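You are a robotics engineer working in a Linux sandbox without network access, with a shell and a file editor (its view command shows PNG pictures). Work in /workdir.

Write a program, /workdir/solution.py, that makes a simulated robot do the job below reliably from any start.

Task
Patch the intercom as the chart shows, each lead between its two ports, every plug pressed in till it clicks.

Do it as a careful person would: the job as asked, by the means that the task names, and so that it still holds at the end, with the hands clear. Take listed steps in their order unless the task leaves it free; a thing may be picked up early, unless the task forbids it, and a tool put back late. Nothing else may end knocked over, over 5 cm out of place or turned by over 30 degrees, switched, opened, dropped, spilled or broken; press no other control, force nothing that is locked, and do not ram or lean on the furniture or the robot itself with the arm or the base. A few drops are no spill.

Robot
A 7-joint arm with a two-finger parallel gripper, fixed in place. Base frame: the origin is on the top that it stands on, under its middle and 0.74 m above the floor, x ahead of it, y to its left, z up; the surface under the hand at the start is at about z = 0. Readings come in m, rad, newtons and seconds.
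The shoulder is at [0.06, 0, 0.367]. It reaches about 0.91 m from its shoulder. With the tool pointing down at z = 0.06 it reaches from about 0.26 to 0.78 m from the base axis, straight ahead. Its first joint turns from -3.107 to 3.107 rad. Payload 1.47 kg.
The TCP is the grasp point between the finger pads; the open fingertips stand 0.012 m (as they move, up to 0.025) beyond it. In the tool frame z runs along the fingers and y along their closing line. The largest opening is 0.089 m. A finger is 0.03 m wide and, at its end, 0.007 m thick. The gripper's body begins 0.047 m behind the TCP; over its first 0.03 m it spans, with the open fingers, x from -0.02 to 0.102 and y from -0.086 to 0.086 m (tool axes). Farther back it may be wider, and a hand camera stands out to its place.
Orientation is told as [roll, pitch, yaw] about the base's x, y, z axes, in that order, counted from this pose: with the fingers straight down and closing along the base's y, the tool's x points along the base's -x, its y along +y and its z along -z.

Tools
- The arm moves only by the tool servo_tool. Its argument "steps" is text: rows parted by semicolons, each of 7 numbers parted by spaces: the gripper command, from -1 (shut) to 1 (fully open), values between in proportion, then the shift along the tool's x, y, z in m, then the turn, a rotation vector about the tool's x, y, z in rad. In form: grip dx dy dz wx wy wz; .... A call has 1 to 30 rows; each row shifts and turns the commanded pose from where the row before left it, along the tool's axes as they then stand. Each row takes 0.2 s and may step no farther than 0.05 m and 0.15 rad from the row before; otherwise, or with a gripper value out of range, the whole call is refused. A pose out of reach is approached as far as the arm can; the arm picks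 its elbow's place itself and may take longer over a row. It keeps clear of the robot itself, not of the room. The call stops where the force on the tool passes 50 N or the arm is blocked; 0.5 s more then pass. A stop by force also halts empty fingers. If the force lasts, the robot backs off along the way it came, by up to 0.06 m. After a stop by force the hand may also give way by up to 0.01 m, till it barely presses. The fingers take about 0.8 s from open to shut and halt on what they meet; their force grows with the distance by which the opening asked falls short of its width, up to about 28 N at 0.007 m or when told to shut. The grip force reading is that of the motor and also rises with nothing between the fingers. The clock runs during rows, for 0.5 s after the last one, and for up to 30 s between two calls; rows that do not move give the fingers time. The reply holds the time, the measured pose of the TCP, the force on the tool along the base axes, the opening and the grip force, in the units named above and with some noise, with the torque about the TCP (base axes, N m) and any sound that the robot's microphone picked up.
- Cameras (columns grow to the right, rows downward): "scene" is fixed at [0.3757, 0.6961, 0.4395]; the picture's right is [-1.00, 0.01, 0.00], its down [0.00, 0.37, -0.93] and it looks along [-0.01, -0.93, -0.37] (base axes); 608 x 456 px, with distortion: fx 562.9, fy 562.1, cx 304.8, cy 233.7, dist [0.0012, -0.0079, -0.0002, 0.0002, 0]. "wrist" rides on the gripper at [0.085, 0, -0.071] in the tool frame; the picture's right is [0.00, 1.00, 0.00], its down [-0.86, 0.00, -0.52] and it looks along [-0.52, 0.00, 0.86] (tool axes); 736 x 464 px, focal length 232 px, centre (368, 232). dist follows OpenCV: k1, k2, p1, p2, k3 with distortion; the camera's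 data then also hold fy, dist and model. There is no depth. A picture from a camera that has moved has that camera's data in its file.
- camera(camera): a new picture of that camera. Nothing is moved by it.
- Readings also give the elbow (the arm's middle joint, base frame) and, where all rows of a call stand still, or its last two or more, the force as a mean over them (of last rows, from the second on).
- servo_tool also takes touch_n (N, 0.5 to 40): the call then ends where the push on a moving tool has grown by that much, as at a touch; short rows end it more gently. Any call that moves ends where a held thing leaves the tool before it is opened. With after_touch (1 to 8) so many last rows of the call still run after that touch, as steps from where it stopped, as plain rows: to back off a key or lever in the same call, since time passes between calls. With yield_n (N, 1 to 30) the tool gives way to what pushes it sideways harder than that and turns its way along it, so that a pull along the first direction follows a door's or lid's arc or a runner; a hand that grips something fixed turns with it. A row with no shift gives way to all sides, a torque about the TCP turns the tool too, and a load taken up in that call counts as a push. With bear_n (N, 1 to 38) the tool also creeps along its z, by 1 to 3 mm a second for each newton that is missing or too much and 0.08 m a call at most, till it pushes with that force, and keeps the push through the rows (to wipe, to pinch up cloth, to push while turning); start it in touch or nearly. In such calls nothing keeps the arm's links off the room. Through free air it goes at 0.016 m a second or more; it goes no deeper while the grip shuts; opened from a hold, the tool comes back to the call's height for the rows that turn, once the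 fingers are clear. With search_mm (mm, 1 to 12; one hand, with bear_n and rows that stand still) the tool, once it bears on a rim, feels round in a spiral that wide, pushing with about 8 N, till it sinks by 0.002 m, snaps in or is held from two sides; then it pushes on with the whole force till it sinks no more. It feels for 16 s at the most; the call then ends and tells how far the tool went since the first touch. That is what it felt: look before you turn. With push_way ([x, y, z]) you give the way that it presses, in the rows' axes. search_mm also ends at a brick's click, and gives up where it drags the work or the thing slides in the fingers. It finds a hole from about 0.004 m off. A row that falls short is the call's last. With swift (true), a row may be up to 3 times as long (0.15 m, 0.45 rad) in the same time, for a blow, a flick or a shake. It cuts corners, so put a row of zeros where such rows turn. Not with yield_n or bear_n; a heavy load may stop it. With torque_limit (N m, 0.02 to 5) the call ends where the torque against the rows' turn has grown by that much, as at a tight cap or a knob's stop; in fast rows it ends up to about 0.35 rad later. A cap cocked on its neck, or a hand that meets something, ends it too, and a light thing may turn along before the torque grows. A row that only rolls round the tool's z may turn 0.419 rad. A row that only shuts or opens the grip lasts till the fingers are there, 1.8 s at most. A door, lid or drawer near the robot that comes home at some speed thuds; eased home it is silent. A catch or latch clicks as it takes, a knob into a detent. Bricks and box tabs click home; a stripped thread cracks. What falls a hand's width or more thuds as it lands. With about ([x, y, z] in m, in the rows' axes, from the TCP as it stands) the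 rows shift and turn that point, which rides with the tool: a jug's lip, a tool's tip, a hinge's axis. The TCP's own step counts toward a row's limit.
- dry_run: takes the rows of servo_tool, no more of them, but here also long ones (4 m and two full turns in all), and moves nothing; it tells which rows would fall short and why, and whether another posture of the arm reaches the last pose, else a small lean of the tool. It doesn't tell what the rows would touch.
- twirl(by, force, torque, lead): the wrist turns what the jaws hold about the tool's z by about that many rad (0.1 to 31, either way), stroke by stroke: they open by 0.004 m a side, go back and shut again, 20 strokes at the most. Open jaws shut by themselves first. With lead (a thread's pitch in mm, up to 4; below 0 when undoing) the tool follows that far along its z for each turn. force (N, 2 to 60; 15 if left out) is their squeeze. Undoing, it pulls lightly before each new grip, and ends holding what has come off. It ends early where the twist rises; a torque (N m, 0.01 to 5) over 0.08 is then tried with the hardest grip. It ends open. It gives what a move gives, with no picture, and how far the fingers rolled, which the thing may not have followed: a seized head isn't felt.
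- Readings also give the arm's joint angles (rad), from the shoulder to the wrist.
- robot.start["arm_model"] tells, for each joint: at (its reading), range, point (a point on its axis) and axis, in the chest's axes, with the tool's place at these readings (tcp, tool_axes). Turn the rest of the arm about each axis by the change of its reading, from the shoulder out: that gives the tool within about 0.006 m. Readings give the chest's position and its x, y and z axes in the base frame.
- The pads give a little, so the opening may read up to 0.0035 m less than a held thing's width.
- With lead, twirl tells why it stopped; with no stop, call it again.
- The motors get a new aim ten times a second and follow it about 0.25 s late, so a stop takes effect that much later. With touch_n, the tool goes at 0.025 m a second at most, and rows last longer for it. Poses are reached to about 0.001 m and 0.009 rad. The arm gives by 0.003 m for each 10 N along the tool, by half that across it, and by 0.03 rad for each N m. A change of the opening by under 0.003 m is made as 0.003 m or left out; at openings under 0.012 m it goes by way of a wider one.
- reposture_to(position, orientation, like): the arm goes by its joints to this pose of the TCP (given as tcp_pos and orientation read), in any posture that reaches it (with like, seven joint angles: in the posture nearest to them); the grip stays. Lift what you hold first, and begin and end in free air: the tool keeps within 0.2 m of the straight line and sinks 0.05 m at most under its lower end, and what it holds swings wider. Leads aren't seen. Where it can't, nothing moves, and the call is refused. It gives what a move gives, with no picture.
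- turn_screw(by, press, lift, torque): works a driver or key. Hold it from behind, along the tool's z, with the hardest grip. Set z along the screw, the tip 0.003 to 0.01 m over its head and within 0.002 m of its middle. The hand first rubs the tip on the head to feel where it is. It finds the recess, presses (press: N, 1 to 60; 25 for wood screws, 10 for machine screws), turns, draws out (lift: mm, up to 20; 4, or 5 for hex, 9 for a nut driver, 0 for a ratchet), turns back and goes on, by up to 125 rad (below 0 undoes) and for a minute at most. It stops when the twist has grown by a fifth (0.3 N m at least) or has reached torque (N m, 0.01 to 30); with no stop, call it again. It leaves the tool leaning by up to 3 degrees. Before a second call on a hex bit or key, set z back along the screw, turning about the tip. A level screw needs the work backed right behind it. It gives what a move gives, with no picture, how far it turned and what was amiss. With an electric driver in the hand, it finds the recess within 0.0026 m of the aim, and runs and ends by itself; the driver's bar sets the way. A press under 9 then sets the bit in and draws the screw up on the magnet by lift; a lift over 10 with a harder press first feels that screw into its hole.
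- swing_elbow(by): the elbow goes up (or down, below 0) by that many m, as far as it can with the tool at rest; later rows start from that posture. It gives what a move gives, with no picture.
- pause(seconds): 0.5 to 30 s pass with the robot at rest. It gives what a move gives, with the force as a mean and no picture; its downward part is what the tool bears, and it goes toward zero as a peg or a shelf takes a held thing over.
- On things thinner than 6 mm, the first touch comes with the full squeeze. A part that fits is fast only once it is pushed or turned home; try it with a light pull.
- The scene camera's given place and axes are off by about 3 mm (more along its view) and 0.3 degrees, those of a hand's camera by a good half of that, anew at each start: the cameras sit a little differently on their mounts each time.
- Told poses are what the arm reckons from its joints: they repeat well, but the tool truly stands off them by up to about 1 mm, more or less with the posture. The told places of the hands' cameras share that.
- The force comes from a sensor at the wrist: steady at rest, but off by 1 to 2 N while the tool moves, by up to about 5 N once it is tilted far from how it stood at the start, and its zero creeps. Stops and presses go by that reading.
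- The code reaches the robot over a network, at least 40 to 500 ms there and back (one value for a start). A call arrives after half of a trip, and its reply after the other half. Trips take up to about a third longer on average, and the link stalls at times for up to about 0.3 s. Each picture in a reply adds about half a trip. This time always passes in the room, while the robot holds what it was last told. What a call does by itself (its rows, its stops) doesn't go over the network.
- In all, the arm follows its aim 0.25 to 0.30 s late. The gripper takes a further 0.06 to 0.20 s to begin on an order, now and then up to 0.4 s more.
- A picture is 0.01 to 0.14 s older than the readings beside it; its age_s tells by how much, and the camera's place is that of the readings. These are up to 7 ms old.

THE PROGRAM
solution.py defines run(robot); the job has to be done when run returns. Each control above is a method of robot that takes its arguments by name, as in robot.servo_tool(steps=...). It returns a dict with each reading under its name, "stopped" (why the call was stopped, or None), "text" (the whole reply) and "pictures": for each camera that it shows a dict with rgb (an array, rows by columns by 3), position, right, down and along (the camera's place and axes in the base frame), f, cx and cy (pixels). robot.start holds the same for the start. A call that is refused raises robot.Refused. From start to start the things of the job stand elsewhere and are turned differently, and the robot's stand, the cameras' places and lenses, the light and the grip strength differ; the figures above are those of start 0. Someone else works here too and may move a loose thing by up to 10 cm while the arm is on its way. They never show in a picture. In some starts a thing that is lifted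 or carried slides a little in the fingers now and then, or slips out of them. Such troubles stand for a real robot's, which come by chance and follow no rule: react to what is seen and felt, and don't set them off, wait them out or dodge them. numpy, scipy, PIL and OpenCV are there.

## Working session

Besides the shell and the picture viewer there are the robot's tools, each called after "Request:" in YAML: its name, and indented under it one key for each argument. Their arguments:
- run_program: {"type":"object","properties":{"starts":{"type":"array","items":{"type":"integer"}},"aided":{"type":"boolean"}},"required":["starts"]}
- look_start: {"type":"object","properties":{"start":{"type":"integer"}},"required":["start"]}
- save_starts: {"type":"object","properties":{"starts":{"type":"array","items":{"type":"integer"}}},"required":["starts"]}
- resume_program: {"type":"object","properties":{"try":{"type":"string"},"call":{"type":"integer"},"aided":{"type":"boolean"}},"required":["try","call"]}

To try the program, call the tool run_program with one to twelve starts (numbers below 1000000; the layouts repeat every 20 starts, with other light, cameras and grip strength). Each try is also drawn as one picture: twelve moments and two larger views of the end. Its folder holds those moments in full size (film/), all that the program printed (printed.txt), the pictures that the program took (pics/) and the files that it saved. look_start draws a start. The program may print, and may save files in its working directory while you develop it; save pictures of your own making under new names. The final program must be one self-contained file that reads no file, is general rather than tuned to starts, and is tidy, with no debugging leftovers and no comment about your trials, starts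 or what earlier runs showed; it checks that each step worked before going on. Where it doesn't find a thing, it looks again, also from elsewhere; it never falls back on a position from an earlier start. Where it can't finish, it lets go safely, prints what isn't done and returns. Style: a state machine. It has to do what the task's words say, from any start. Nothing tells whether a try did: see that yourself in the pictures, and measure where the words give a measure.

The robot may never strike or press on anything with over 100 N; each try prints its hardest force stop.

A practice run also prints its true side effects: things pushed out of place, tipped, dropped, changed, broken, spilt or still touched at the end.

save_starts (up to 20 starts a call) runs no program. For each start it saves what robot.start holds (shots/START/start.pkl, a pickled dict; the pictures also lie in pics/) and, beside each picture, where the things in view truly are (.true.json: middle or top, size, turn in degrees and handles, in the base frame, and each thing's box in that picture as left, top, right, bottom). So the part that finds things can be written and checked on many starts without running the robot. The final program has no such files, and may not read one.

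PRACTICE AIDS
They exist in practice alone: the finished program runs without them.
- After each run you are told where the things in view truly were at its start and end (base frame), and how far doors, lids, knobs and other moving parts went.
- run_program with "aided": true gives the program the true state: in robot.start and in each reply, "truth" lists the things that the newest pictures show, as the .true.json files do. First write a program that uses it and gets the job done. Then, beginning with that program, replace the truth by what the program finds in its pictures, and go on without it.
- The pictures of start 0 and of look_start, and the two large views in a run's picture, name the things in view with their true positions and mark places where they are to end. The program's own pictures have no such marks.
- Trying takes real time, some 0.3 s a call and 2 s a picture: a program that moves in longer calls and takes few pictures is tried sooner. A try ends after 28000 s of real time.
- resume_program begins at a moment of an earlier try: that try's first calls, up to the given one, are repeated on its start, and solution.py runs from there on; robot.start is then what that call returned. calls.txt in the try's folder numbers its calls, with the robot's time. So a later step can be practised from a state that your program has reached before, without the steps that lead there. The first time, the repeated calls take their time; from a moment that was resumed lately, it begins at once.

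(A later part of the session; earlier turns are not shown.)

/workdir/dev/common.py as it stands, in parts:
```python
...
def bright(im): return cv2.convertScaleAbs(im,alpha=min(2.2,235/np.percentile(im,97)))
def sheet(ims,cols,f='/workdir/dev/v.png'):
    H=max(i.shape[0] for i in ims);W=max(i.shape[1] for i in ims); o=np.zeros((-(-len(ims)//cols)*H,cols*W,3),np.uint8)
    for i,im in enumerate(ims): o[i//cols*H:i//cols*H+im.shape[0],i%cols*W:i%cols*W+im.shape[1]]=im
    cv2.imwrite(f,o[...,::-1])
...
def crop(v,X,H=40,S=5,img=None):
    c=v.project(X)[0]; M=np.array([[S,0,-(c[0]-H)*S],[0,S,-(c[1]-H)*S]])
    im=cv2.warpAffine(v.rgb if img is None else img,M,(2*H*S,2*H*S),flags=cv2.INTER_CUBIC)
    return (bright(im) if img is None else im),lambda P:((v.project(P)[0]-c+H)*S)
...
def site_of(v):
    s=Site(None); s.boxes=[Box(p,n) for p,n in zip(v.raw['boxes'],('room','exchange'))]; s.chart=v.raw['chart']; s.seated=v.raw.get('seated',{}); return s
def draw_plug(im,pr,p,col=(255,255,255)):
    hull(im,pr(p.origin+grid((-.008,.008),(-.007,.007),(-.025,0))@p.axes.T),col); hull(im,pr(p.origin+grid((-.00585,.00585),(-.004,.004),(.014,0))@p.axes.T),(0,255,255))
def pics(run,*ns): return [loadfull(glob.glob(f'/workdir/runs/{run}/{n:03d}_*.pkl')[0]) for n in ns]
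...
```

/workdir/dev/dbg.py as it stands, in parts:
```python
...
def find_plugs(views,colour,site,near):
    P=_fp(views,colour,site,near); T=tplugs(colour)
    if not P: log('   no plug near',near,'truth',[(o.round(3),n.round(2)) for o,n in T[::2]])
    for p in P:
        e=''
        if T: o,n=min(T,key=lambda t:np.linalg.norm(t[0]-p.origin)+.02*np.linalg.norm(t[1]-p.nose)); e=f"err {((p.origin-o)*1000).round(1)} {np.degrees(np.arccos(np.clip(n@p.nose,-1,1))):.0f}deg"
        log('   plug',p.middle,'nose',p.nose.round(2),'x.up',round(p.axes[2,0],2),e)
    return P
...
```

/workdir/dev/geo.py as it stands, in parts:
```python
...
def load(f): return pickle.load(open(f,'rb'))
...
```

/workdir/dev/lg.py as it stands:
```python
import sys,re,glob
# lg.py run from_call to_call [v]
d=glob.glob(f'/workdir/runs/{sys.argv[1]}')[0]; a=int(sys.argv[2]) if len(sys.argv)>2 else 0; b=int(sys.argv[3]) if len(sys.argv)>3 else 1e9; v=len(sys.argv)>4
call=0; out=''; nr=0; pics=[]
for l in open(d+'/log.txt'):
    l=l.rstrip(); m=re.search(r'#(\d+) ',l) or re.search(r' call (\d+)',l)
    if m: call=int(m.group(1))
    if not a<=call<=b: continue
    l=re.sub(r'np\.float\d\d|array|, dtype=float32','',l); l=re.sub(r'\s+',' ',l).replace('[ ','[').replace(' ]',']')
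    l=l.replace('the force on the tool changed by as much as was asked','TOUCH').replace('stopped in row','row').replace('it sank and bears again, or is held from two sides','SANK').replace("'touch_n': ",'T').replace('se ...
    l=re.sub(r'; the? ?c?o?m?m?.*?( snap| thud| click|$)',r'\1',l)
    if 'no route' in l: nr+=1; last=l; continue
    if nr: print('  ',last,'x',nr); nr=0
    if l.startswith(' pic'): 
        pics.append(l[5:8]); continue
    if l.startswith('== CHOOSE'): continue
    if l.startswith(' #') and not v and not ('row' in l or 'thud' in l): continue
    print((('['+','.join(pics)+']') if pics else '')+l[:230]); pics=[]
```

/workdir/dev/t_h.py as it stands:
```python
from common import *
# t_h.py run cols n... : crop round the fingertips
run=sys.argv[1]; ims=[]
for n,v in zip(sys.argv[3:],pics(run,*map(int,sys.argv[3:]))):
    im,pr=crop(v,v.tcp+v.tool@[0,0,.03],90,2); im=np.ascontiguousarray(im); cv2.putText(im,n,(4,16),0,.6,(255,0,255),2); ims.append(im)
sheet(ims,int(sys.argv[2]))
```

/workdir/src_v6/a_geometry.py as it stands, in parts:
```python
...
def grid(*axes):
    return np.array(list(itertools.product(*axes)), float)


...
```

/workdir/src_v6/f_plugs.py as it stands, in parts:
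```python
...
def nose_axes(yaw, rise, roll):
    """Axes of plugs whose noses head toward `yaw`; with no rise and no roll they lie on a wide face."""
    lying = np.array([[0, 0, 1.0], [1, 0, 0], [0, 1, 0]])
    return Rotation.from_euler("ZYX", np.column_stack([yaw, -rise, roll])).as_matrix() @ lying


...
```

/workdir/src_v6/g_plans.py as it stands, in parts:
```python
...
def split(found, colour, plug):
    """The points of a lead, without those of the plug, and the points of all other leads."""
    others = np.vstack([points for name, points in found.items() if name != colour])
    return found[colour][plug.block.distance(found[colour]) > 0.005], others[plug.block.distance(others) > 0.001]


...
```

```bash
cd /workdir && cat > dev/s_z.py <<'EOF'
import sys,glob,pickle,numpy as np
run,col=sys.argv[1:3]; a,b=int(sys.argv[3]),int(sys.argv[4]); last=None
for f in sorted(glob.glob(f'/workdir/runs/{run}/*.pkl')):
    n=int(f.split('/')[-1][:3])
    if not a<=n<=b: continue
    p=pickle.load(open(f,'rb')); s=[(np.round(t['centre'],3).tolist(),round(t['tilt']),round(t['yaw'])) for t in p['truth'] or [] if t['name']==col+' plug']
    if s!=last: print(f.split('/')[-1],s)
    last=s
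EOF
python3 dev/s_z.py 032_start3 blue 52 100; python3 dev/lg.py 032_start3 525 566 v
```

```text
052_feel_lid_orange.pkl [([0.118, -0.294, 0.007], 90, -53), ([0.143, -0.327, 0.007], 90, -53)]
059_stand_up_blue.pkl [([0.102, -0.306, 0.008], 90, -162), ([0.218, -0.289, 0.046], 1, 180)]
060_feel_lid_blue.pkl [([0.179, -0.247, 0.018], 55, 83), ([0.25, -0.249, 0.084], 2, 91)]
061_feel_lid_blue.pkl [([0.179, -0.247, 0.018], 53, 83), ([0.25, -0.25, 0.084], 2, 91)]
062_feel_lid_blue.pkl [([0.178, -0.247, 0.019], 51, 82), ([0.249, -0.25, 0.084], 2, 90)]
063_feel_lid_blue.pkl [([0.178, -0.247, 0.018], 51, 81), ([0.25, -0.25, 0.085], 2, 90)]
064_feel_lid_blue.pkl [([0.178, -0.246, 0.019], 50, 81), ([0.25, -0.249, 0.085], 2, 90)]
065_find_plug_blue.pkl [([0.18, -0.25, 0.016], 61, 78), ([0.249, -0.25, 0.042], 2, 90)]
069_find_plug_blue.pkl [([0.164, -0.262, 0.013], 65, 73), ([0.25, -0.251, 0.042], 3, 90)]
073_stand_up_blue.pkl [([0.282, -0.283, 0.048], 83, 180), ([0.25, -0.25, 0.042], 2, 90)]
074_feel_lid_blue.pkl [([0.396, -0.1, 0.113], 84, 90), ([0.25, -0.25, 0.042], 2, 90)]
075_find_plug_blue.pkl [([0.343, -0.532, 0.167], 46, 34), ([0.252, -0.254, 0.044], 15, 89)]
076_find_plug_blue.pkl [([0.533, -0.233, 0.124], 49, 38), ([0.288, -0.249, 0.052], 31, 94)]
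077_find_plug_blue.pkl [([0.454, -0.312, 0.009], 97, 23), ([0.327, -0.274, 0.025], 14, 149)]
080_stand_up_blue.pkl [([0.446, -0.227, 0.068], 6, 90), ([0.326, -0.276, 0.025], 20, 142)]
081_feel_lid_blue.pkl [([0.391, -0.1, 0.105], 5, 90), ([0.327, -0.282, 0.024], 17, 115)]
082_feel_lid_blue.pkl [([0.392, -0.1, 0.109], 5, 90), ([0.333, -0.295, 0.024], 28, 109)]
083_feel_lid_blue.pkl [([0.392, -0.1, 0.11], 5, 90), ([0.333, -0.303, 0.023], 38, 103)]
084_release_blue.pkl [([0.391, -0.099, 0.067], 2, 90), ([0.334, -0.303, 0.023], 38, 97)]
085_find_plug_green.pkl [([0.39, -0.1, 0.067], 1, 90), ([0.334, -0.303, 0.023], 38, 96)]
100_feel_lid_green.pkl [([0.39, -0.1, 0.067], 1, 90), ([0.333, -0.305, 0.022], 40, 91)]
 #525 t1038 n6 [0.264 -0.25 0.11] F [0.2 -0.4 0.1] w 0.016 J -0.0 -0.1 -0.8
[063] #527 t1040 n8 {T4} [0.264 -0.265 0.093] F [0.5 -0.4 0.4] w 0.016 J -0.1 -0.1 -0.8
 #528 t1043 n13 {T3} [0.264 -0.266 0.081] F [0.1 -0.3 0.3] w 0.016 J -0.1 -0.1 -0.8 row 8: TOUCH
== SWEEP blue (0, 4) call 528 t 1043 real 1658
 #529 t1044 n2 [0.263 -0.266 0.08] F [0.1 -0.1 0.1] w 0.016 J -0.1 -0.1 -0.8
 #530 t1047 n11 {T4} [0.264 -0.222 0.081] F [0.6 -0.6 -0.3] w 0.016 J -0.1 -0.1 -0.7
 #531 t1048 n7 {T4} [0.263 -0.232 0.081] F [0. -0.7 0.5] w 0.016 J -0.1 -0.1 -0.7 row 5: TOUCH
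== FEEL_LID blue (0, 4) call 531 t 1048 real 1672
 #532 t1050 n6 [0.264 -0.25 0.11] F [0.4 0. -0.3] w 0.016 J -0.1 -0.1 -0.8
[064] #534 t1053 n8 {T4} [0.279 -0.25 0.092] F [0.2 -0.5 0.] w 0.016 J -0.1 -0.1 -0.7
 #535 t1056 n13 {T3} [0.28 -0.251 0.08] F [-0.2 -0.5 0.3] w 0.016 J -0.1 -0.1 -0.7 row 8: TOUCH
== SWEEP blue (0, 4) call 535 t 1056 real 1687
 #536 t1057 n2 [0.279 -0.25 0.08] F [0.1 -0.5 0.7] w 0.016 J -0.1 -0.1 -0.7
 #537 t1060 n11 {T4} [0.234 -0.25 0.08] F [0.1 -0.3 -0.1] w 0.016 J -0.1 -0.1 -0.8
 #538 t1062 n7 {T4} [0.263 -0.249 0.08] F [0.4 0. -0.3] w 0.016 J -0.1 -0.1 -0.8
== PRESS blue (0, 4) call 538 t 1062 real 1699
 #539 t1063 n3 [0.262 -0.249 0.08] F [0.4 0. -0.6] w 0.016 J -0.1 -0.1 -0.8
 #540 t1066 n9 {T7} [0.263 -0.25 0.073] F [0.7 -0.9 -0.4] w 0.016 J -0.1 -0.1 -0.8 row 7: TOUCH
 #541 t1067 n4 [0.263 -0.251 0.073] F [0.8 0.3 2.8] w 0.016 J -0.1 -0.1 -0.8
 #542 t1069 n4 [0.262 -0.251 0.073] F [-1.6 0.6 9.3] w 0.016 J -0.0 -0.1 -0.8
 #543 t1070 n4 [0.26 -0.251 0.073] F [0.4 1.3 11.2] w 0.016 J 0.0 0.0 -0.9
 #544 t1072 n4 [0.26 -0.251 0.073] F [0.3 1.7 15.6] w 0.016 J 0.1 0.0 -0.9
 #545 t1073 n4 [0.261 -0.25 0.069] F [0.9 -1.7 9.3] w 0.016 J -0.0 -0.0 -0.9 snap
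== RELEASE blue (0, 4) call 545 t 1073 real 1717
 #546 t1074 n2 [0.261 -0.25 0.069] F [2. -2.9 -3.1] w 0.016 J -0.0 -0.0 -0.9
 #547 t1076 n1 [0.261 -0.25 0.069] F [0.2 0.1 0.2] w 0.0242 J -0.0 -0.0 -0.9
 #548 t1077 n1 [0.261 -0.25 0.073] F [0.2 -0.1 0.2] w 0.0242 J -0.0 -0.0 -0.9
 #549 t1084 n30 {T3.0} [0.26 -0.251 0.22] F [0.4 -0.1 0.2] w 0.0242 J -0.0 -0.0 -0.9
 #550 t1085 n3 {T3.0} [0.259 -0.251 0.234] F [0.1 -0.7 -0.1] w 0.0242 J -0.0 -0.0 -0.9
 #551 t1087 n1 [0.26 -0.251 0.234] F [0.2 -0.5 0.] w 0.0889 J -0.0 -0.0 -0.9
== FIND_PLUG blue (1, 1) call 551 t 1087 real 1733
 #552 t1089 n1 [0.26 -0.251 0.234] F [0.2 -0.4 -0.2] w 0.0304 J -0.0 -0.0 -0.9
 #553 repost t1090 n1 [0.192 -0.294 0.201] F [0.5 -0.7 0.] w 0.0304 J -0.0 -0.3 -0.8
[065] #555 repost t1092 n1 [0.038 -0.317 0.194] F [0.1 -0.1 0.2] w 0.0304 J -0.1 -0.0 -1.1
 #556 t1094 n5 [0.039 -0.318 0.114] F [0.3 -0.4 -0.3] w 0.0304 J -0.1 -0.0 -1.1
[066] #558 repost t1097 n1 [0.015 -0.228 0.082] F [0.1 0.3 0.2] w 0.0304 J -0.2 1.4 -2.8
[067] plug [0.18 -0.251 0.017] nose [-0.81 0.35 -0.47] x.up -0.31 err [-0.9 1.2 -0.] 10deg
 grasps 35 [(0.67, -0.52, [10.0, 17.0], 0.03, True), (0.71, -0.7, [3.0, 17.0], 0.03, True)]
== GRASP blue (1, 1) call 559 t 1097 real 1744
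 #560 repost t1102 n1 [0.132 -0.323 0.342] F [0.3 0. -0.1] w 0.0304 J -0.0 -0.0 -1.6
 #561 repost t1105 n1 [0.201 -0.264 0.211] F [0.3 -0.3 -0.3] w 0.0304 J 0.1 -0.2 -0.5
 #562 t1107 n6 [0.2 -0.266 0.102] F [0.8 0.3 -0.4] w 0.0304 J 0.0 -0.3 -0.4
[068] shift [1.3 -0.9]
 #564 t1111 n17 {T5} [0.189 -0.26 0.054] F [0.2 -0.2 2.7] w 0.0304 J 0.0 -0.3 -0.4 row 16: TOUCH
 #565 t1112 n1 [0.192 -0.261 0.057] F [0. 0.1 0.8] w 0.0304 J 0.0 -0.3 -0.4
 #566 t1115 n2 {T5} [0.202 -0.265 0.101] F [0.4 -0.2 -0.2] w 0.0304 J 0.0 -0.3 -0.4
```

```bash
cd /workdir && python3 dev/lg.py 032_start3 612 640 v; python3 dev/t_h.py 032_start3 3 72 73 74 75 76 77
```

```text
 #612 t1219 n4 {T5} [0.403 -0.1 0.165] F [-0.2 -0.1 0.] w 0.016 J 0.4 0.0 -0.3
 #613 repost t1221 n1 [0.403 -0.101 0.164] F [-0.1 -0.3 -0.3] w 0.016 J 0.0 -0.0 -0.3
 #614 t1223 n2 {T5} [0.402 -0.101 0.134] F [0.7 -1. 0.3] w 0.016 J 0.0 -0.0 -0.3
== FEEL_LID blue (1, 1) call 614 t 1223 real 1957
 #615 t1224 n2 [0.402 -0.101 0.134] F [0.1 -0.6 0.2] w 0.016 J 0.0 -0.0 -0.3
[074] #617 t1226 n8 {T4} [0.402 -0.117 0.117] F [0.1 -0.1 0.6] w 0.016 J 0.0 -0.0 -0.3
 #618 t1230 n13 {T3} [0.401 -0.118 0.09] F [0.2 -0.3 0.3] w 0.016 J 0.0 -0.0 -0.3
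== PUT_DOWN blue (1, 1) call 618 t 1230 real 1979
 #619 t1247 n24 {T5} [0.323 -0.39 0.195] F [0. -0.1 -0.2] w 0.016 J -0.3 -0.2 0.4
 #620 repost t1248 n1 [0.324 -0.389 0.194] F [0.2 -0.1 -0.2] w 0.016 J -0.1 -0.2 0.4
 #621 t1256 n10 {T5} [0.2 -0.505 0.193] F [-0.1 0.2 -0.3] w 0.016 J -0.6 -0.6 1.1
 #622 repost t1258 n1 [0.201 -0.505 0.193] F [0.2 0.3 -0.3] w 0.016 J -0.1 -1.0 1.3
 #623 t1264 n5 {T5} [0.199 -0.506 0.064] F [0.5 -0.2 -0.2] w 0.016 J -0.3 -1.8 2.2
 #624 t1265 n3 {T3} [0.2 -0.506 0.052] F [0. 0.1 -0.2] w 0.016 J -0.2 -1.8 2.3
 #625 t1266 n1 [0.2 -0.506 0.052] F [-0.4 0.2 -0.3] w 0.0242 J -0.2 -1.8 2.3
 #626 t1267 n1 [0.2 -0.506 0.056] F [-0.2 0.2 -0.1] w 0.0242 J -0.2 -1.8 2.3
 #627 t1274 n30 {T3.0} [0.201 -0.504 0.201] F [0.1 0.2 -0.2] w 0.0242 J -0.1 -0.9 1.3
 #628 t1276 n7 {T3.0} [0.2 -0.504 0.235] F [0.1 0.6 -0.2] w 0.0242 J -0.0 -0.8 1.1
 #629 t1278 n1 [0.2 -0.503 0.235] F [0. 0.5 -0.4] w 0.0889 J -0.0 -0.8 1.1
== FIND_PLUG blue (1, 1) call 629 t 1278 real 2078
 #630 t1280 n1 [0.201 -0.504 0.235] F [0.3 0.7 -0.7] w 0.03 J -0.0 -0.8 1.1
 #631 repost t1282 n1 [0.35 -0.532 0.195] F [-2.5 7.1 -2.8] w 0.0293 J -0.0 0.0 0.7
 #632 t1283 n1 [0.348 -0.535 0.198] F [-3.6 8.3 -4.] w 0.0293 J -0.0 0.0 0.7
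[075] #634 repost t1285 n1 [0.529 -0.237 0.149] F [-6.8 -2.1 -1.6] w 0.0296 J 0.0 -0.0 1.3
 #635 t1286 n1 [0.535 -0.236 0.152] F [-3.2 -1.5 -1.2] w 0.0293 J 0.0 -0.0 1.3
[076] #637 repost t1288 n1 [0.305 -0.193 0.245] F [-0.2 -0.1 -0.4] w 0.03 J -0.0 -0.0 1.1
 #638 t1289 n2 [0.306 -0.194 0.206] F [0.3 -0.2 0.] w 0.03 J -0.0 -0.0 1.1
[077] no plug near [0.391 -0.296 0.045] truth [(([0.458, -0.322, 0.01]), ([0.39, -0.91, 0.12])), (([0.328, -0.272, 0.015]), ([0.12, 0.21, -0.97]))]
 no plug near [0.391 -0.296 0.045] truth [(([0.458, -0.322, 0.01]), ([0.39, -0.91, 0.12])), (([0.328, -0.272, 0.015]), ([0.12, 0.21, -0.97]))]
 #640 repost t1294 n1 [0.499 -0.185 0.192] F [0.3 0.2 -0.3] w 0.03 J -0.0 0.0 2.9
```

View /workdir/dev/v.png

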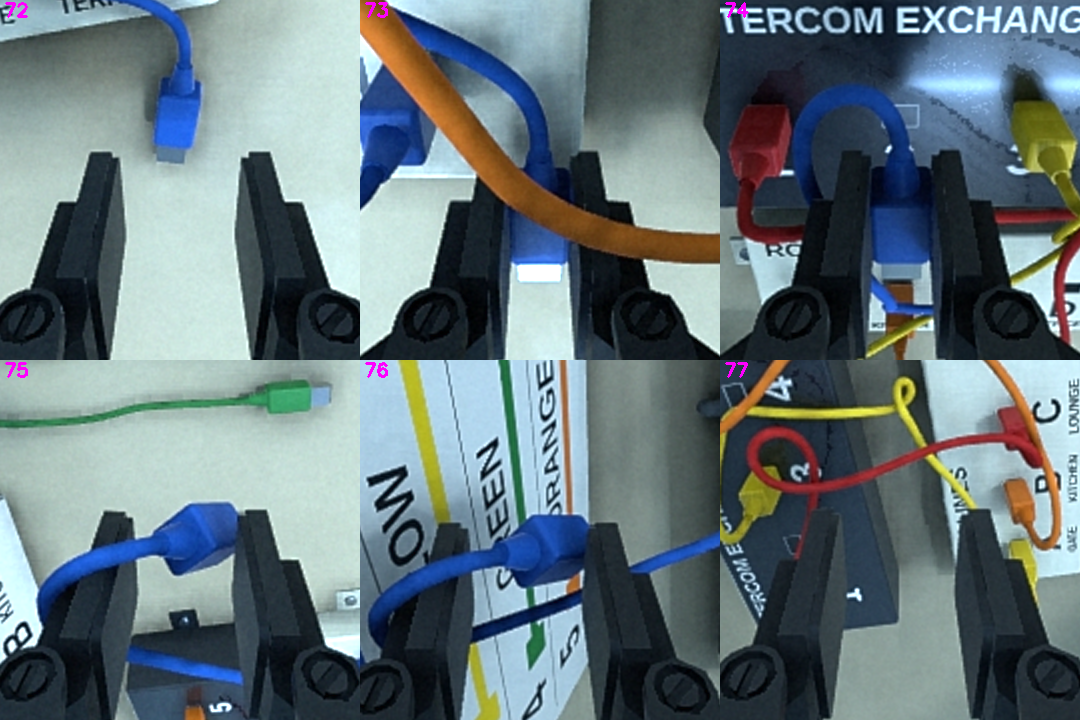

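```bash
cd /workdir && python3 dev/s_z.py 032_start3 blue 136 146; python3 dev/s_z.py 032_start3 red 136 146; cat > dev/t_i.py <<'EOF'
exec(open('/workdir/dev/common.py').read())
V=pics('032_start3',69,70,71,72); s=site_of(V[0]); ims=[]
P=find_plugs(V[:3],'blue',s,np.array([.168,-.264,.014])); p=P[0]; print(p.middle,p.nose)
for v in V:
    im,pr=crop(v,p.middle,32,5); draw_plug(im,pr,p); ims.append(im)
for v in pics('032_start3',140,141,142,143): ims.append(cv2.resize(bright(v.rgb[:,100:636]),(320,277)))
sheet(ims,4)
EOF
python3 dev/t_i.py
```

```text
136_find_plug_blue.pkl [([0.39, -0.101, 0.067], 3, 89), ([0.359, -0.07, 0.067], 80, 115)]
140_stand_up_blue.pkl [([0.39, -0.101, 0.067], 4, 90), ([0.407, -0.296, 0.07], 82, 0)]
141_feel_lid_blue.pkl [([0.39, -0.101, 0.067], 4, 90), ([0.244, -0.248, 0.086], 84, -90)]
142_find_plug_blue.pkl [([0.39, -0.101, 0.067], 4, 90), ([0.359, 0.026, 0.016], 62, 147)]
146_stand_up_blue.pkl [([0.39, -0.1, 0.067], 2, 90), ([0.373, -0.005, 0.063], 17, 0)]
136_find_plug_blue.pkl [([0.25, -0.15, 0.042], 0, 91), ([0.39, -0.05, 0.068], 1, -91)]
137_find_plug_blue.pkl [([0.25, -0.15, 0.042], 0, 91)]
138_find_plug_blue.pkl [([0.25, -0.15, 0.042], 0, 91), ([0.39, -0.05, 0.068], 1, -91)]
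139_grasp_blue.pkl [([0.39, -0.05, 0.068], 1, -91)]
140_stand_up_blue.pkl [([0.25, -0.15, 0.042], 0, 91)]
141_feel_lid_blue.pkl [([0.25, -0.15, 0.042], 0, 91), ([0.39, -0.05, 0.068], 1, -91)]
142_find_plug_blue.pkl [([0.39, -0.05, 0.067], 1, -90)]
143_find_plug_blue.pkl [([0.25, -0.15, 0.042], 0, 91), ([0.39, -0.05, 0.067], 1, -90)]
145_grasp_blue.pkl [([0.39, -0.05, 0.067], 1, -90)]
[ 0.168 -0.264  0.014] [ 0.952 -0.165 -0.259]
```

View /workdir/dev/v.png

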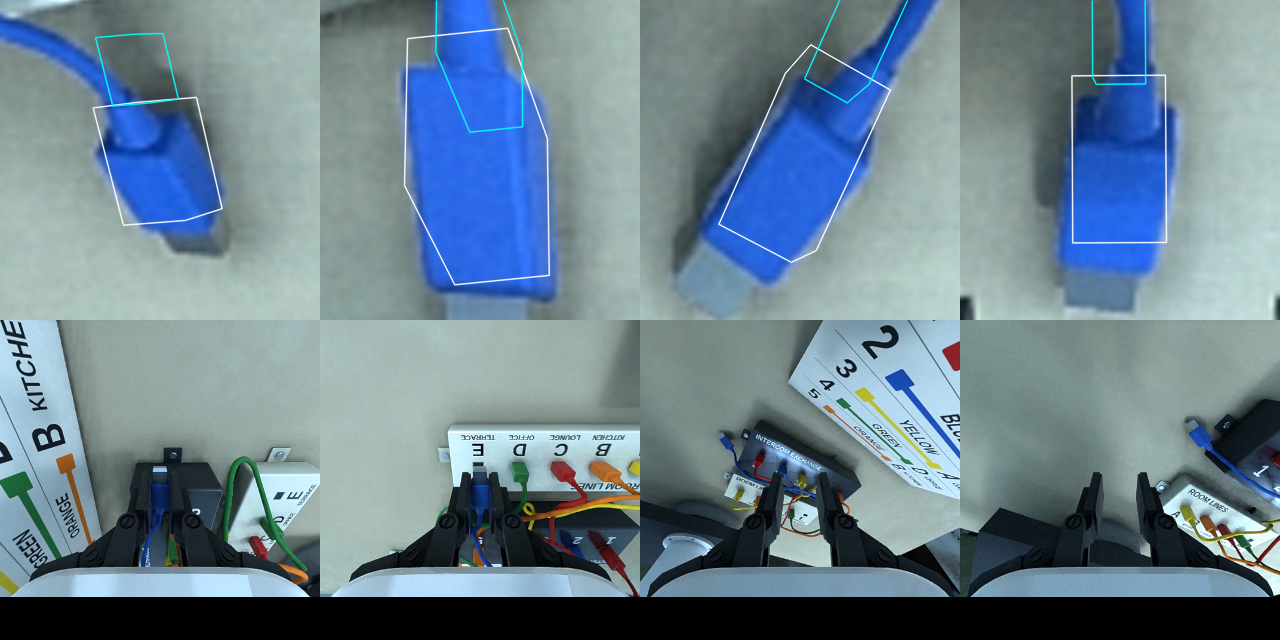

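```bash
cd /workdir && cat > dev/t_fit.py <<'EOF'
exec(open('/workdir/dev/common.py').read())
import re
def groups(prefixes):
    for pre in prefixes:
      for d in sorted(glob.glob(f'/workdir/runs/{pre}*')):
        run=d.split('/')[-1]; names=[]; col=None; done=False
        for l in open(d+'/log.txt'):
            if l.startswith('=='): names=[]; done=False; fp=l.startswith('== FIND_PLUG'); col=l.split()[2]
            elif l.strip().startswith('pic') and fp: names.append(int(l.split()[1][:3]))
            elif l.startswith('   plug') and fp:
                yield run,names[-3:],col,np.array(re.search(r'\[(.*?)\]',l)[1].split(),float)
if __name__=='__main__':
    _b=best_of; out=[]
    def best_of(score,guesses,spread,*a):
        g,v=_b(score,guesses,spread,*a)
        rev=g*[1,1,1,1,-1,1]+[0,0,0,np.pi,0,0]
        g2,v2=_b(score,rev,[.004,.004,.003,.25,.25,.3],7,150)
        g3,v3=_b(score,np.vstack([guesses+[*s,0,0,0] for s in grid((-.006,0,.006),(-.006,0,.006),[0])]),[.003,.003,.003,.25,.25,.3],10,600,0.72)
        R.append((g,v,g2,v2,g3,v3)); return g,v
    G=list(groups(sys.argv[1].split(',')))[int(sys.argv[2])::2]
    for run,ns,col,spot in G:
        V=pics(run,*ns); s=site_of(V[-1]); R=[]
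        try: P=find_plugs(V,col,s,spot)
        except Exception as e: print('exc',e); continue
        for g,v,g2,v2,g3,v3 in R:
            n=lambda g:nose_axes(*g[3:,None])[0][:,2]
            if v>4 and (v2>v-1.5 and n(g)@n(g2)<.8 or n(g)@n(g3)<.9): print(run,ns,col,g[:3],'v %.1f rev %.1f (%.2f) heavy %.1f (%.2f)'%(v,v2,n(g)@n(g2),v3,n(g)@n(g3)),flush=True)
    print(len(G))
EOF
(timeout 550 python3 dev/t_fit.py 032,031,025 0 > dev/o0.txt 2>&1 &  timeout 550 python3 dev/t_fit.py 032,031,025 1 > dev/o1.txt 2>&1; wait); cat dev/o0.txt dev/o1.txt | sort | uniq
```

```text
032_start3 [132, 133, 134] blue [ 0.348 -0.071  0.073] v 10.0 rev 11.7 (-0.88) heavy 11.9 (-0.89)
032_start3 [136, 137, 138] blue [ 0.351 -0.073  0.067] v 11.3 rev 12.5 (-0.90) heavy 12.6 (-0.90)
032_start3 [69, 70, 71] blue [ 0.168 -0.264  0.013] v 9.7 rev 14.0 (-0.73) heavy 14.0 (-0.72)
032_start7 [69, 70, 71] blue [ 0.194 -0.409  0.01 ] v 8.9 rev 12.1 (-0.93) heavy 12.2 (-0.93)
```

```bash
cd /workdir && cat > dev/s_t.py <<'EOF'
import re,glob,sys,numpy as np
for pre in sys.argv[1].split(','):
  for d in sorted(glob.glob(f'/workdir/runs/{pre}*')):
    F=None
    for l in open(d+'/log.txt'):
        if l.startswith('   wall'): F=[]; head=re.search(r'\] (\S+) goal (\S+)',l); 
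        elif F is not None and (m:=re.search(r'#(\d+).* F \[(.*?)\]',l)): f=np.array(m[2].split(),float); F.append(round(float(np.hypot(*f[:2])))); call=m[1]
        elif F is not None and l.startswith('   held'):
            m=re.search(r'sl (\S+) tiperr \[(.*?)\]',l); e=np.linalg.norm(np.array(m[2].split(),float)) if m else -1
            if e>7 or min(F[1:-2] or [9])<3 or max(F)>22: print(d[-11:],call,head[1],head[2],F,'err %.0f'%e,m and m[1])
            N=globals().get('N',0)+1; F=None
print(N)
EOF
python3 dev/s_t.py 025,031,032
```

```text
/025_start1 98 -1.03 -0.04 [7, 12, 15, 6, 5, 5, 0, 0, 0, 0, 0, 0, 0, 0, 0, 0, 1, 2, 1, 3, 2, 1, 3, 1, 2, 4, 0, 0, 0, 0, 1, 0, 0, 0, 0, 1, 1, 1, 0, 1, 0, 0, 0] err 17 -0.94
/025_start1 182 -1.11 -0.1 [9, 15, 23, 28, 30, 1, 0, 1] err 29 -0.07
/025_start1 244 -0.91 -0.1 [9, 15, 24, 29, 12, 10, 10, 1, 0, 1, 0, 1, 1, 0, 0, 0, 0, 0, 0, 0, 1, 0, 1, 1, 1, 1, 1, 3, 1, 1, 1, 1, 1, 1, 1, 1, 1, 1, 1, 0, 0, 1, 0, 1, 0, 1, 1, 1, 1] err 2 1.06
/025_start1 299 1.07 0.04 [8, 7, 9, 11, 7, 1, 0, 0, 0, 0, 0, 1, 0, 0, 0, 0, 1, 2, 2, 1, 2, 1, 2, 2, 1, 3, 1, 1, 0, 1, 1, 1, 1, 1, 1, 1, 1, 1, 1, 1, 0, 0, 1] err 2 -1.10
/025_start1 354 -1.02 -0.04 [10, 17, 22, 19, 11, 10, 10, 10, 1, 1, 1, 1, 1, 1, 1, 0, 1, 1, 1, 1, 2, 2, 1, 2, 2, 1, 3, 1, 1, 1, 1, 1, 1, 1, 1, 1, 1, 1, 1, 1, 1, 0, 1] err 3 -0.95
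/025_start1 412 -1.01 -0.04 [9, 12, 18, 24, 14, 12, 16, 17, 17, 17, 17, 1, 1, 1, 1, 1, 1, 0, 1, 0, 1, 1, 1, 1, 1, 0, 1, 1, 0, 0, 1, 0, 1, 0, 1, 0, 0, 1, 1, 1, 1, 1, 1, 1, 0, 1] err 0 -1.57
/025_start1 474 -1.57 -0.04 [9, 13, 16, 18, 19, 18, 17, 15, 13, 12, 12, 12, 1, 1, 0, 1, 1, 1, 1, 1, 1, 1, 1, 1, 1, 2, 1, 1, 2, 1, 1, 2, 1, 1, 1, 0, 1, 1, 1, 1, 1, 0, 1, 1, 1, 1, 1, 1, 1, 1] err 32 0.44
/025_start1 491 1.57 0.04 [9, 12, 15, 20, 24, 28, 31, 1, 1, 1] err 31 0.45
/025_start1 508 1.55 0.04 [10, 12, 17, 21, 25, 29, 32, 1, 0, 0] err 32 0.42
/025_start1 527 1.54 0.04 [8, 11, 15, 19, 24, 27, 29, 32, 1, 1, 1, 1] err 33 0.35
/025_start1 585 1.49 0.04 [9, 13, 17, 19, 20, 5, 1, 1, 1, 1, 1, 1, 0, 1, 1, 0, 0, 1, 0, 0, 0, 1, 1, 1, 1, 1, 1, 1, 1, 0, 1, 1, 1, 1, 1, 1, 1, 1, 1, 1, 1] err 30 0.02
/025_start1 647 1.05 0.04 [9, 14, 21, 26, 27, 15, 12, 13, 12, 1, 1, 1, 1, 1, 1, 1, 1, 1, 1, 1, 15, 10, 10, 5, 3, 1, 2, 1, 4, 12, 1, 1, 1, 2, 1, 1, 0, 1, 1, 1, 2, 1, 1, 1, 1, 1, 2, 1, 1, 1] err 1 -1.57
/025_start1 712 -1.57 -0.04 [8, 13, 16, 19, 20, 20, 18, 16, 14, 12, 12, 12, 1, 1, 1, 1, 1, 1, 1, 1, 1, 1, 1, 1, 1, 1, 1, 1, 0, 2, 1, 2, 2, 2, 1, 1, 1, 1, 1, 1, 1, 1, 1, 1, 1, 1, 1, 1, 1, 1, 1, 1] err 32 0.46
025_start17 121 -1.02 0.4 [13, 17, 12, 10, 9, 8, 8, 11, 12, 11, 0, 1, 1, 1, 1, 1, 1, 1, 1, 1, 2, 0, 3, 3, 2, 1, 0, 1, 1, 1, 1, 1, 0, 1, 0, 0, 1, 0, 0, 0, 1, 1, 0, 0, 0, 0, 3, 2, 2, 1, 0, 1, 0, 0, 0, 0, 0, 0, 0, 0, 0, 0, 0, 0, 0, 0, 1, 1, 1] err 5 1.44
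025_start17 196 1.51 0.04 [9, 9, 9, 8, 8, 7, 8, 8, 8, 0, 0, 0, 0, 0, 0, 0, 1, 0, 0, 0, 1, 1, 2, 2, 2, 2, 2, 1, 1, 0, 0, 0, 0, 0, 0, 3, 2, 0, 0, 0, 0, 0, 0, 0, 2, 2, 1, 2, 2, 0, 0, 0, 0] err 1 -1.01
025_start17 265 -1.02 0.4 [13, 14, 10, 8, 8, 7, 8, 8, 8, 0, 0, 1, 1, 1, 1, 1, 1, 1, 1, 0, 2, 3, 7, 3, 7, 4, 5, 2, 1, 1, 1, 1, 1, 1, 1, 1, 0, 0, 0, 0, 0, 0, 0, 1, 1, 1, 1, 1, 1, 1, 1, 1, 1] err 1 -1.01
025_start17 334 -1.03 -0.04 [12, 13, 12, 10, 9, 9, 1, 1, 1, 1, 0, 0, 1, 1, 0, 1, 1, 1, 1, 13, 7, 1, 2, 2, 9, 1, 1, 2, 1, 1, 1, 2, 1, 2, 1, 2, 1, 1, 2, 0, 2, 1, 2, 1, 1, 1, 1, 0, 1, 1, 1, 1, 1, 1, 1, 1, 1] err 1 -0.59
025_start17 490 -0.52 -0.04 [9, 11, 9, 9, 10, 9, 1, 1, 1, 1, 0, 1, 1, 1, 1, 1, 0, 2, 2, 2, 1, 4, 1, 1, 1, 0, 0, 0, 1, 1, 1, 0, 0, 1, 1, 0, 1, 1, 0, 1, 1, 1, 1, 1, 1, 1, 1, 0, 1, 0, 1, 1, 1, 1, 1, 1, 0, 1, 1, 2, 1, 1, 1, 0, 0, 1, 1, 1, 1, 1, 1, 1, 1, 1, 1, 1, 0, 0, 1, 1, 1, 1, 1, 1, 1, 1, 1, 1, 1, 1, 1, 2, 1, 2, 2, 2, 2, 1, 1, 1, 1, 2, 1, 0, 0, 0, 1, 0, 0, 1, 0, 0, 0, 0, 1, 1] err 6 1.59
025_start17 558 1.56 0.34 [9, 2, 11, 14, 11, 9, 8, 1, 1, 1, 0, 0, 0, 0, 1, 1, 1, 1, 1, 1, 1, 1, 1, 0, 2, 3, 2, 5, 0, 1, 1, 1, 1, 1, 1, 0, 0, 0, 1, 0, 0, 0, 0, 1, 1, 1, 1, 1, 0, 0, 0] err 1 0.68
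025_start17 608 0.68 0.04 [8, 12, 11, 9, 9, 0, 0, 0, 0, 0, 1, 0, 0, 0, 1, 1, 2, 3, 2, 2, 1, 0, 0, 0, 0, 0, 1, 0, 1, 0, 0, 0, 0, 0, 0, 0, 0, 0] err 0 -1.57
025_start17 675 -1.57 -0.1 [8, 12, 13, 14, 13, 12, 10, 9, 8, 8, 1, 0, 1, 0, 0, 0, 0, 0, 0, 0, 0, 1, 1, 0, 0, 0, 0, 0, 0, 1, 1, 1, 1, 3, 2, 3, 0, 0, 0, 0, 1, 1, 0, 0, 0, 0, 1, 0, 1, 0, 0, 0, 0] err 30 0.44
025_start17 733 1.58 0.04 [8, 12, 15, 17, 16, 14, 12, 11, 11, 11, 11, 0, 0, 0, 1, 1, 1, 0, 0, 0, 0, 0, 1, 2, 2, 3, 3, 1, 0, 0, 0, 0, 0, 0, 1, 1, 1, 2, 2, 1, 1, 1, 0, 0, 0, 0] err 0 -1.03
025_start17 787 -1.03 -0.04 [9, 14, 15, 13, 10, 9, 1, 0, 1, 1, 1, 1, 1, 0, 0, 0, 1, 2, 2, 0, 1, 1, 3, 0, 1, 1, 1, 1, 1, 1, 0, 0, 0, 1, 1, 1, 0, 1, 0, 1, 0, 0] err 31 -0.32
025_start17 856 -1.47 -0.34 [8, 12, 11, 10, 9, 10, 10, 10, 10, 0, 0, 0, 1, 1, 1, 1, 1, 1, 1, 1, 0, 1, 0, 1, 0, 1, 1, 1, 1, 0, 1, 1, 2, 3, 1, 1, 1, 0, 0, 0, 0, 0, 1, 0, 0, 0, 0, 0, 0, 0, 0, 0, 0, 1, 0, 0] err 1 -1.59
025_start17 877 -1.57 0.1 [8, 13, 11, 12, 12, 12, 11, 10, 8, 9, 1, 0, 0, 1] err 4 -0.03
025_start17 934 0.02 0.16 [7, 8, 9, 9, 1, 0, 1, 1, 0, 1, 1, 1, 1, 1, 0, 0, 0, 1, 1, 1, 1, 3, 3, 2, 1, 2, 0, 1, 1, 1, 1, 1, 1, 0, 0, 0, 0, 0, 0, 0, 0, 1, 0, 1] err 1 1.29
/025_start4 101 -1.01 -0.1 [11, 11, 11, 8, 8, 8, 0, 0, 0, 0, 0, 0, 0, 0, 1, 0, 0, 0, 1, 1, 0, 0, 0, 0, 2, 2, 2, 2, 3, 0, 0, 0, 0, 0, 0, 1, 0, 1, 1, 1, 1, 1, 1, 1, 0, 1, 1] err 2 -1.14
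/025_start4 158 -1.15 -0.04 [11, 18, 17, 14, 11, 9, 9, 1, 1, 1, 1, 1, 1, 1, 0, 1, 1, 1, 1, 0, 11, 4, 2, 2, 3, 2, 8, 1, 2, 0, 1, 1, 1, 1, 1, 1, 1, 0, 0, 1, 1, 0, 0, 0, 0] err 1 -1.04
/025_start4 218 -1.02 -0.04 [11, 12, 11, 9, 8, 8, 8, 0, 0, 1, 0, 0, 0, 1, 1, 1, 1, 0, 1, 0, 0, 0, 1, 2, 2, 1, 2, 1, 1, 3, 1, 0, 1, 1, 0, 0, 1, 0, 0, 1, 0, 1, 1, 1, 0, 0, 0] err 31 -0.19
/025_start4 290 -1.27 -0.04 [11, 18, 23, 21, 14, 10, 9, 9, 1, 0, 0, 0, 0, 1, 1, 0, 1, 0, 0, 1, 1, 1, 0, 0, 1, 1, 1, 1, 1, 1, 1, 1, 2, 2, 2, 2, 1, 1, 1, 1, 1, 1, 1, 1, 1, 0, 1, 1, 1, 1, 1, 0, 0, 1, 1, 0, 1, 1] err 1 -1.57
/025_start4 366 -1.57 -0.1 [11, 10, 12, 13, 11, 10, 8, 10, 10, 11, 1, 1, 1, 1, 1, 1, 1, 1, 0, 1, 1, 2, 2, 1, 1, 3, 1, 4, 3, 1, 1, 1, 1, 1, 1, 1, 1, 1, 1, 1, 1, 1, 1, 1, 0, 1, 1, 1, 1, 1, 1, 1, 1, 1, 1, 1, 1] err 14 0.03
/025_start4 421 0.45 0.04 [6, 7, 7, 7, 1, 1, 1, 1, 1, 1, 1, 1, 1, 1, 7, 2, 1, 3, 3, 4, 1, 0, 1, 1, 0, 1, 1, 1, 1, 1, 1, 1, 1, 1, 1, 1, 1, 1, 1, 1, 1, 1, 1] err 1 1.59
/025_start4 496 1.57 0.04 [9, 11, 12, 12, 12, 11, 8, 7, 8, 1, 1, 1, 1, 1, 1, 1, 1, 2, 2, 2, 2, 3, 1, 0, 2, 2, 4, 1, 1, 1, 1, 1, 1, 1, 1, 1, 1, 1, 1, 1, 1, 1, 1, 1, 1, 1, 1, 1, 1] err 33 0.38
/025_start4 609 1.54 0.04 [8, 13, 12, 11, 11, 11, 11, 12, 12, 12, 12, 1, 2, 2, 2, 1, 1, 1, 1, 1, 1, 1, 2, 1, 1, 1, 2, 1, 1, 1, 1, 1, 1, 1, 2, 1, 1, 1, 1, 1, 1, 1, 1, 1, 3, 1, 1, 1, 2, 2, 3, 2, 2, 2, 2, 2, 1, 1, 1, 1, 1, 1, 1, 1, 1, 1, 1, 1, 1, 1, 0, 1, 1, 1, 1, 1, 1, 1, 2, 1, 1, 1, 2, 1, 1, 1, 1, 1, 1, 1, 1, 0] err 32 0.47
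/025_start4 714 1.58 0.04 [9, 13, 15, 16, 16, 15, 13, 12, 11, 12, 12, 12, 1, 1, 1, 1, 1, 1, 0, 1, 1, 1, 1, 1, 1, 1, 7, 3, 2, 3, 2, 2, 6, 1, 1, 1, 1, 1, 1, 1, 1, 1, 1, 1, 1, 1, 4, 2, 1, 1, 1, 1, 1, 1, 1, 1, 0, 1, 1, 1, 1, 1, 1, 0, 0, 2, 0, 0, 1, 0, 0, 1, 1, 1, 0, 0, 1, 1, 0, 1, 0, 0, 0] err 14 -0.06
/025_start9 95 -1.02 0.4 [13, 12, 9, 9, 9, 8, 8, 6, 8, 0, 0, 0, 0, 0, 0, 0, 0, 0, 0, 0, 0, 0, 0, 0, 0, 1, 2, 2, 4, 1, 0, 0, 0, 0, 0, 1, 0, 0, 0, 0, 1, 0, 0, 0, 1, 0, 1] err 27 0.03
/025_start9 154 0.89 0.04 [12, 10, 10, 11, 11, 11, 0, 0, 0, 0, 0, 0, 0, 1, 1, 0, 1, 0, 0, 0, 0, 1, 1, 3, 2, 1, 2, 1, 1, 1, 1, 0, 1, 0, 0, 0, 0, 0, 0, 1, 0, 0, 0, 1, 0, 0] err 1 -1.08
/025_start9 250 1.57 0.04 [11, 17, 18, 18, 15, 13, 11, 11, 11, 9, 0, 1, 1, 1, 1, 1, 0, 1, 1, 0, 1, 1, 1, 1, 0, 1, 1, 2, 3, 4, 2, 1, 3, 1, 1, 1, 1, 0, 1, 1, 0, 1, 0, 0, 1, 1, 0, 1, 1, 1, 1, 1] err 30 -0.25
/025_start9 317 -1.27 -0.28 [13, 17, 19, 15, 11, 10, 10, 1, 0, 1, 1, 0, 1, 1, 1, 0, 0, 1, 0, 1, 1, 0, 1, 0, 1, 1, 1, 0, 1, 0, 1, 2, 1, 1, 1, 0, 0, 1, 0, 1, 1, 1, 1, 1, 1, 1, 1, 1, 1, 1, 1, 1, 1] err 2 -1.63
/025_start9 415 -1.57 0.34 [11, 11, 12, 13, 11, 10, 11, 10, 14, 14, 14, 13, 1, 1, 1, 1, 1, 1, 1, 2, 2, 2, 1, 1, 1, 1, 0, 2, 3, 3, 2, 3, 5, 3, 3, 1, 1, 1, 1, 1, 2, 1, 1, 1, 1, 1, 1, 1, 1, 1, 4, 1, 1, 1, 1, 4, 1, 3, 3, 2, 0, 1, 2, 0, 1, 1, 1, 1, 1, 1, 1, 1, 1, 1, 1, 1, 1, 1, 1, 1, 1, 1] err 1 1.27
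/025_start9 472 1.26 0.04 [11, 9, 10, 11, 10, 9, 9, 1, 1, 1, 1, 1, 1, 1, 1, 1, 1, 0, 3, 3, 5, 3, 3, 4, 3, 3, 2, 1, 1, 1, 1, 1, 1, 1, 1, 1, 1, 1, 1, 1, 1, 1, 1, 1, 1] err 1 -1.07
/025_start9 525 -1.02 -0.1 [8, 14, 16, 13, 7, 8, 8, 9, 1, 1, 1, 1, 1, 1, 1, 2, 1, 1, 1, 0, 1, 1, 1, 1, 1, 1, 1, 1, 1, 2, 1, 1, 1, 1, 1, 1, 1, 2, 2, 2, 1] err 31 0.30
/025_start9 584 1.4 0.04 [8, 13, 17, 18, 18, 16, 15, 10, 10, 10, 10, 2, 2, 2, 2, 2, 1, 1, 1, 2, 2, 1, 3, 3, 4, 4, 3, 2, 2, 1, 3, 2, 2, 2, 2, 2, 2, 2, 2, 2, 2, 2, 2, 2, 2, 2, 1] err 1 -1.57
/025_start9 675 -1.57 -0.1 [8, 11, 14, 15, 13, 13, 11, 8, 8, 7, 2, 2, 2, 2, 2, 2, 2, 2, 2, 2, 2, 2, 3, 2, 2, 2, 2, 2, 2, 1, 2, 1, 2, 1, 1, 2, 2, 2, 2, 2, 2, 2, 2, 2, 2, 2, 2, 2, 2, 2, 2, 2, 2, 2, 1, 2, 2, 2, 2, 1, 1, 2, 2, 2, 2, 2, 2, 2, 2, 1] err 1 1.31
031_start10 442 -1.57 -0.1 [9, 13, 17, 11, 9, 9, 9, 9, 9, 9, 0, 0, 0, 0, 0, 0, 1, 0, 0, 0, 0, 0, 0, 0, 0, 5, 0, 0, 0] err 9 0.34
031_start10 467 -0.58 -0.1 [9, 8, 8, 8, 0, 0, 0, 0, 0, 0, 0, 0, 0, 0] err 1 -0.19
/032_start2 114 -1.24 -0.04 [8, 15, 20, 25, 26, 20, 12, 10, 11] err 1 -0.16
/032_start2 752 1.28 0.1 [13, 20, 21, 26, 26, 19, 12, 12, 12, 13, 12] err 4 0.08
/032_start2 859 1.5 0.04 [8, 12, 10, 5, 3, 3, 2] err 46 0.39
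/032_start3 51 -1.02 0.16 [11, 18, 23, 11, 9, 9, 9, 9, 9] err 3 0.19
/032_start3 608 0.99 0.04 [9, 13, 1, 0, 1, 1, 0, 0] err 50 0.00
/032_start3 1033 0.95 0.04 [8, 10, 7, 5, 6, 7, 6, 7] err 10 0.31
/032_start3 1152 -1.51 -0.04 [3, 1, 1, 1, 1, 1, 1] err 30 -1.44
/032_start5 575 1.25 0.1 [10, 17, 17, 19, 17, 13, 11, 10, 10] err 10 0.08
/032_start7 113 -1.25 -0.04 [11, 18, 19, 16, 12, 10, 10, 10] err 7 -0.02
94
```

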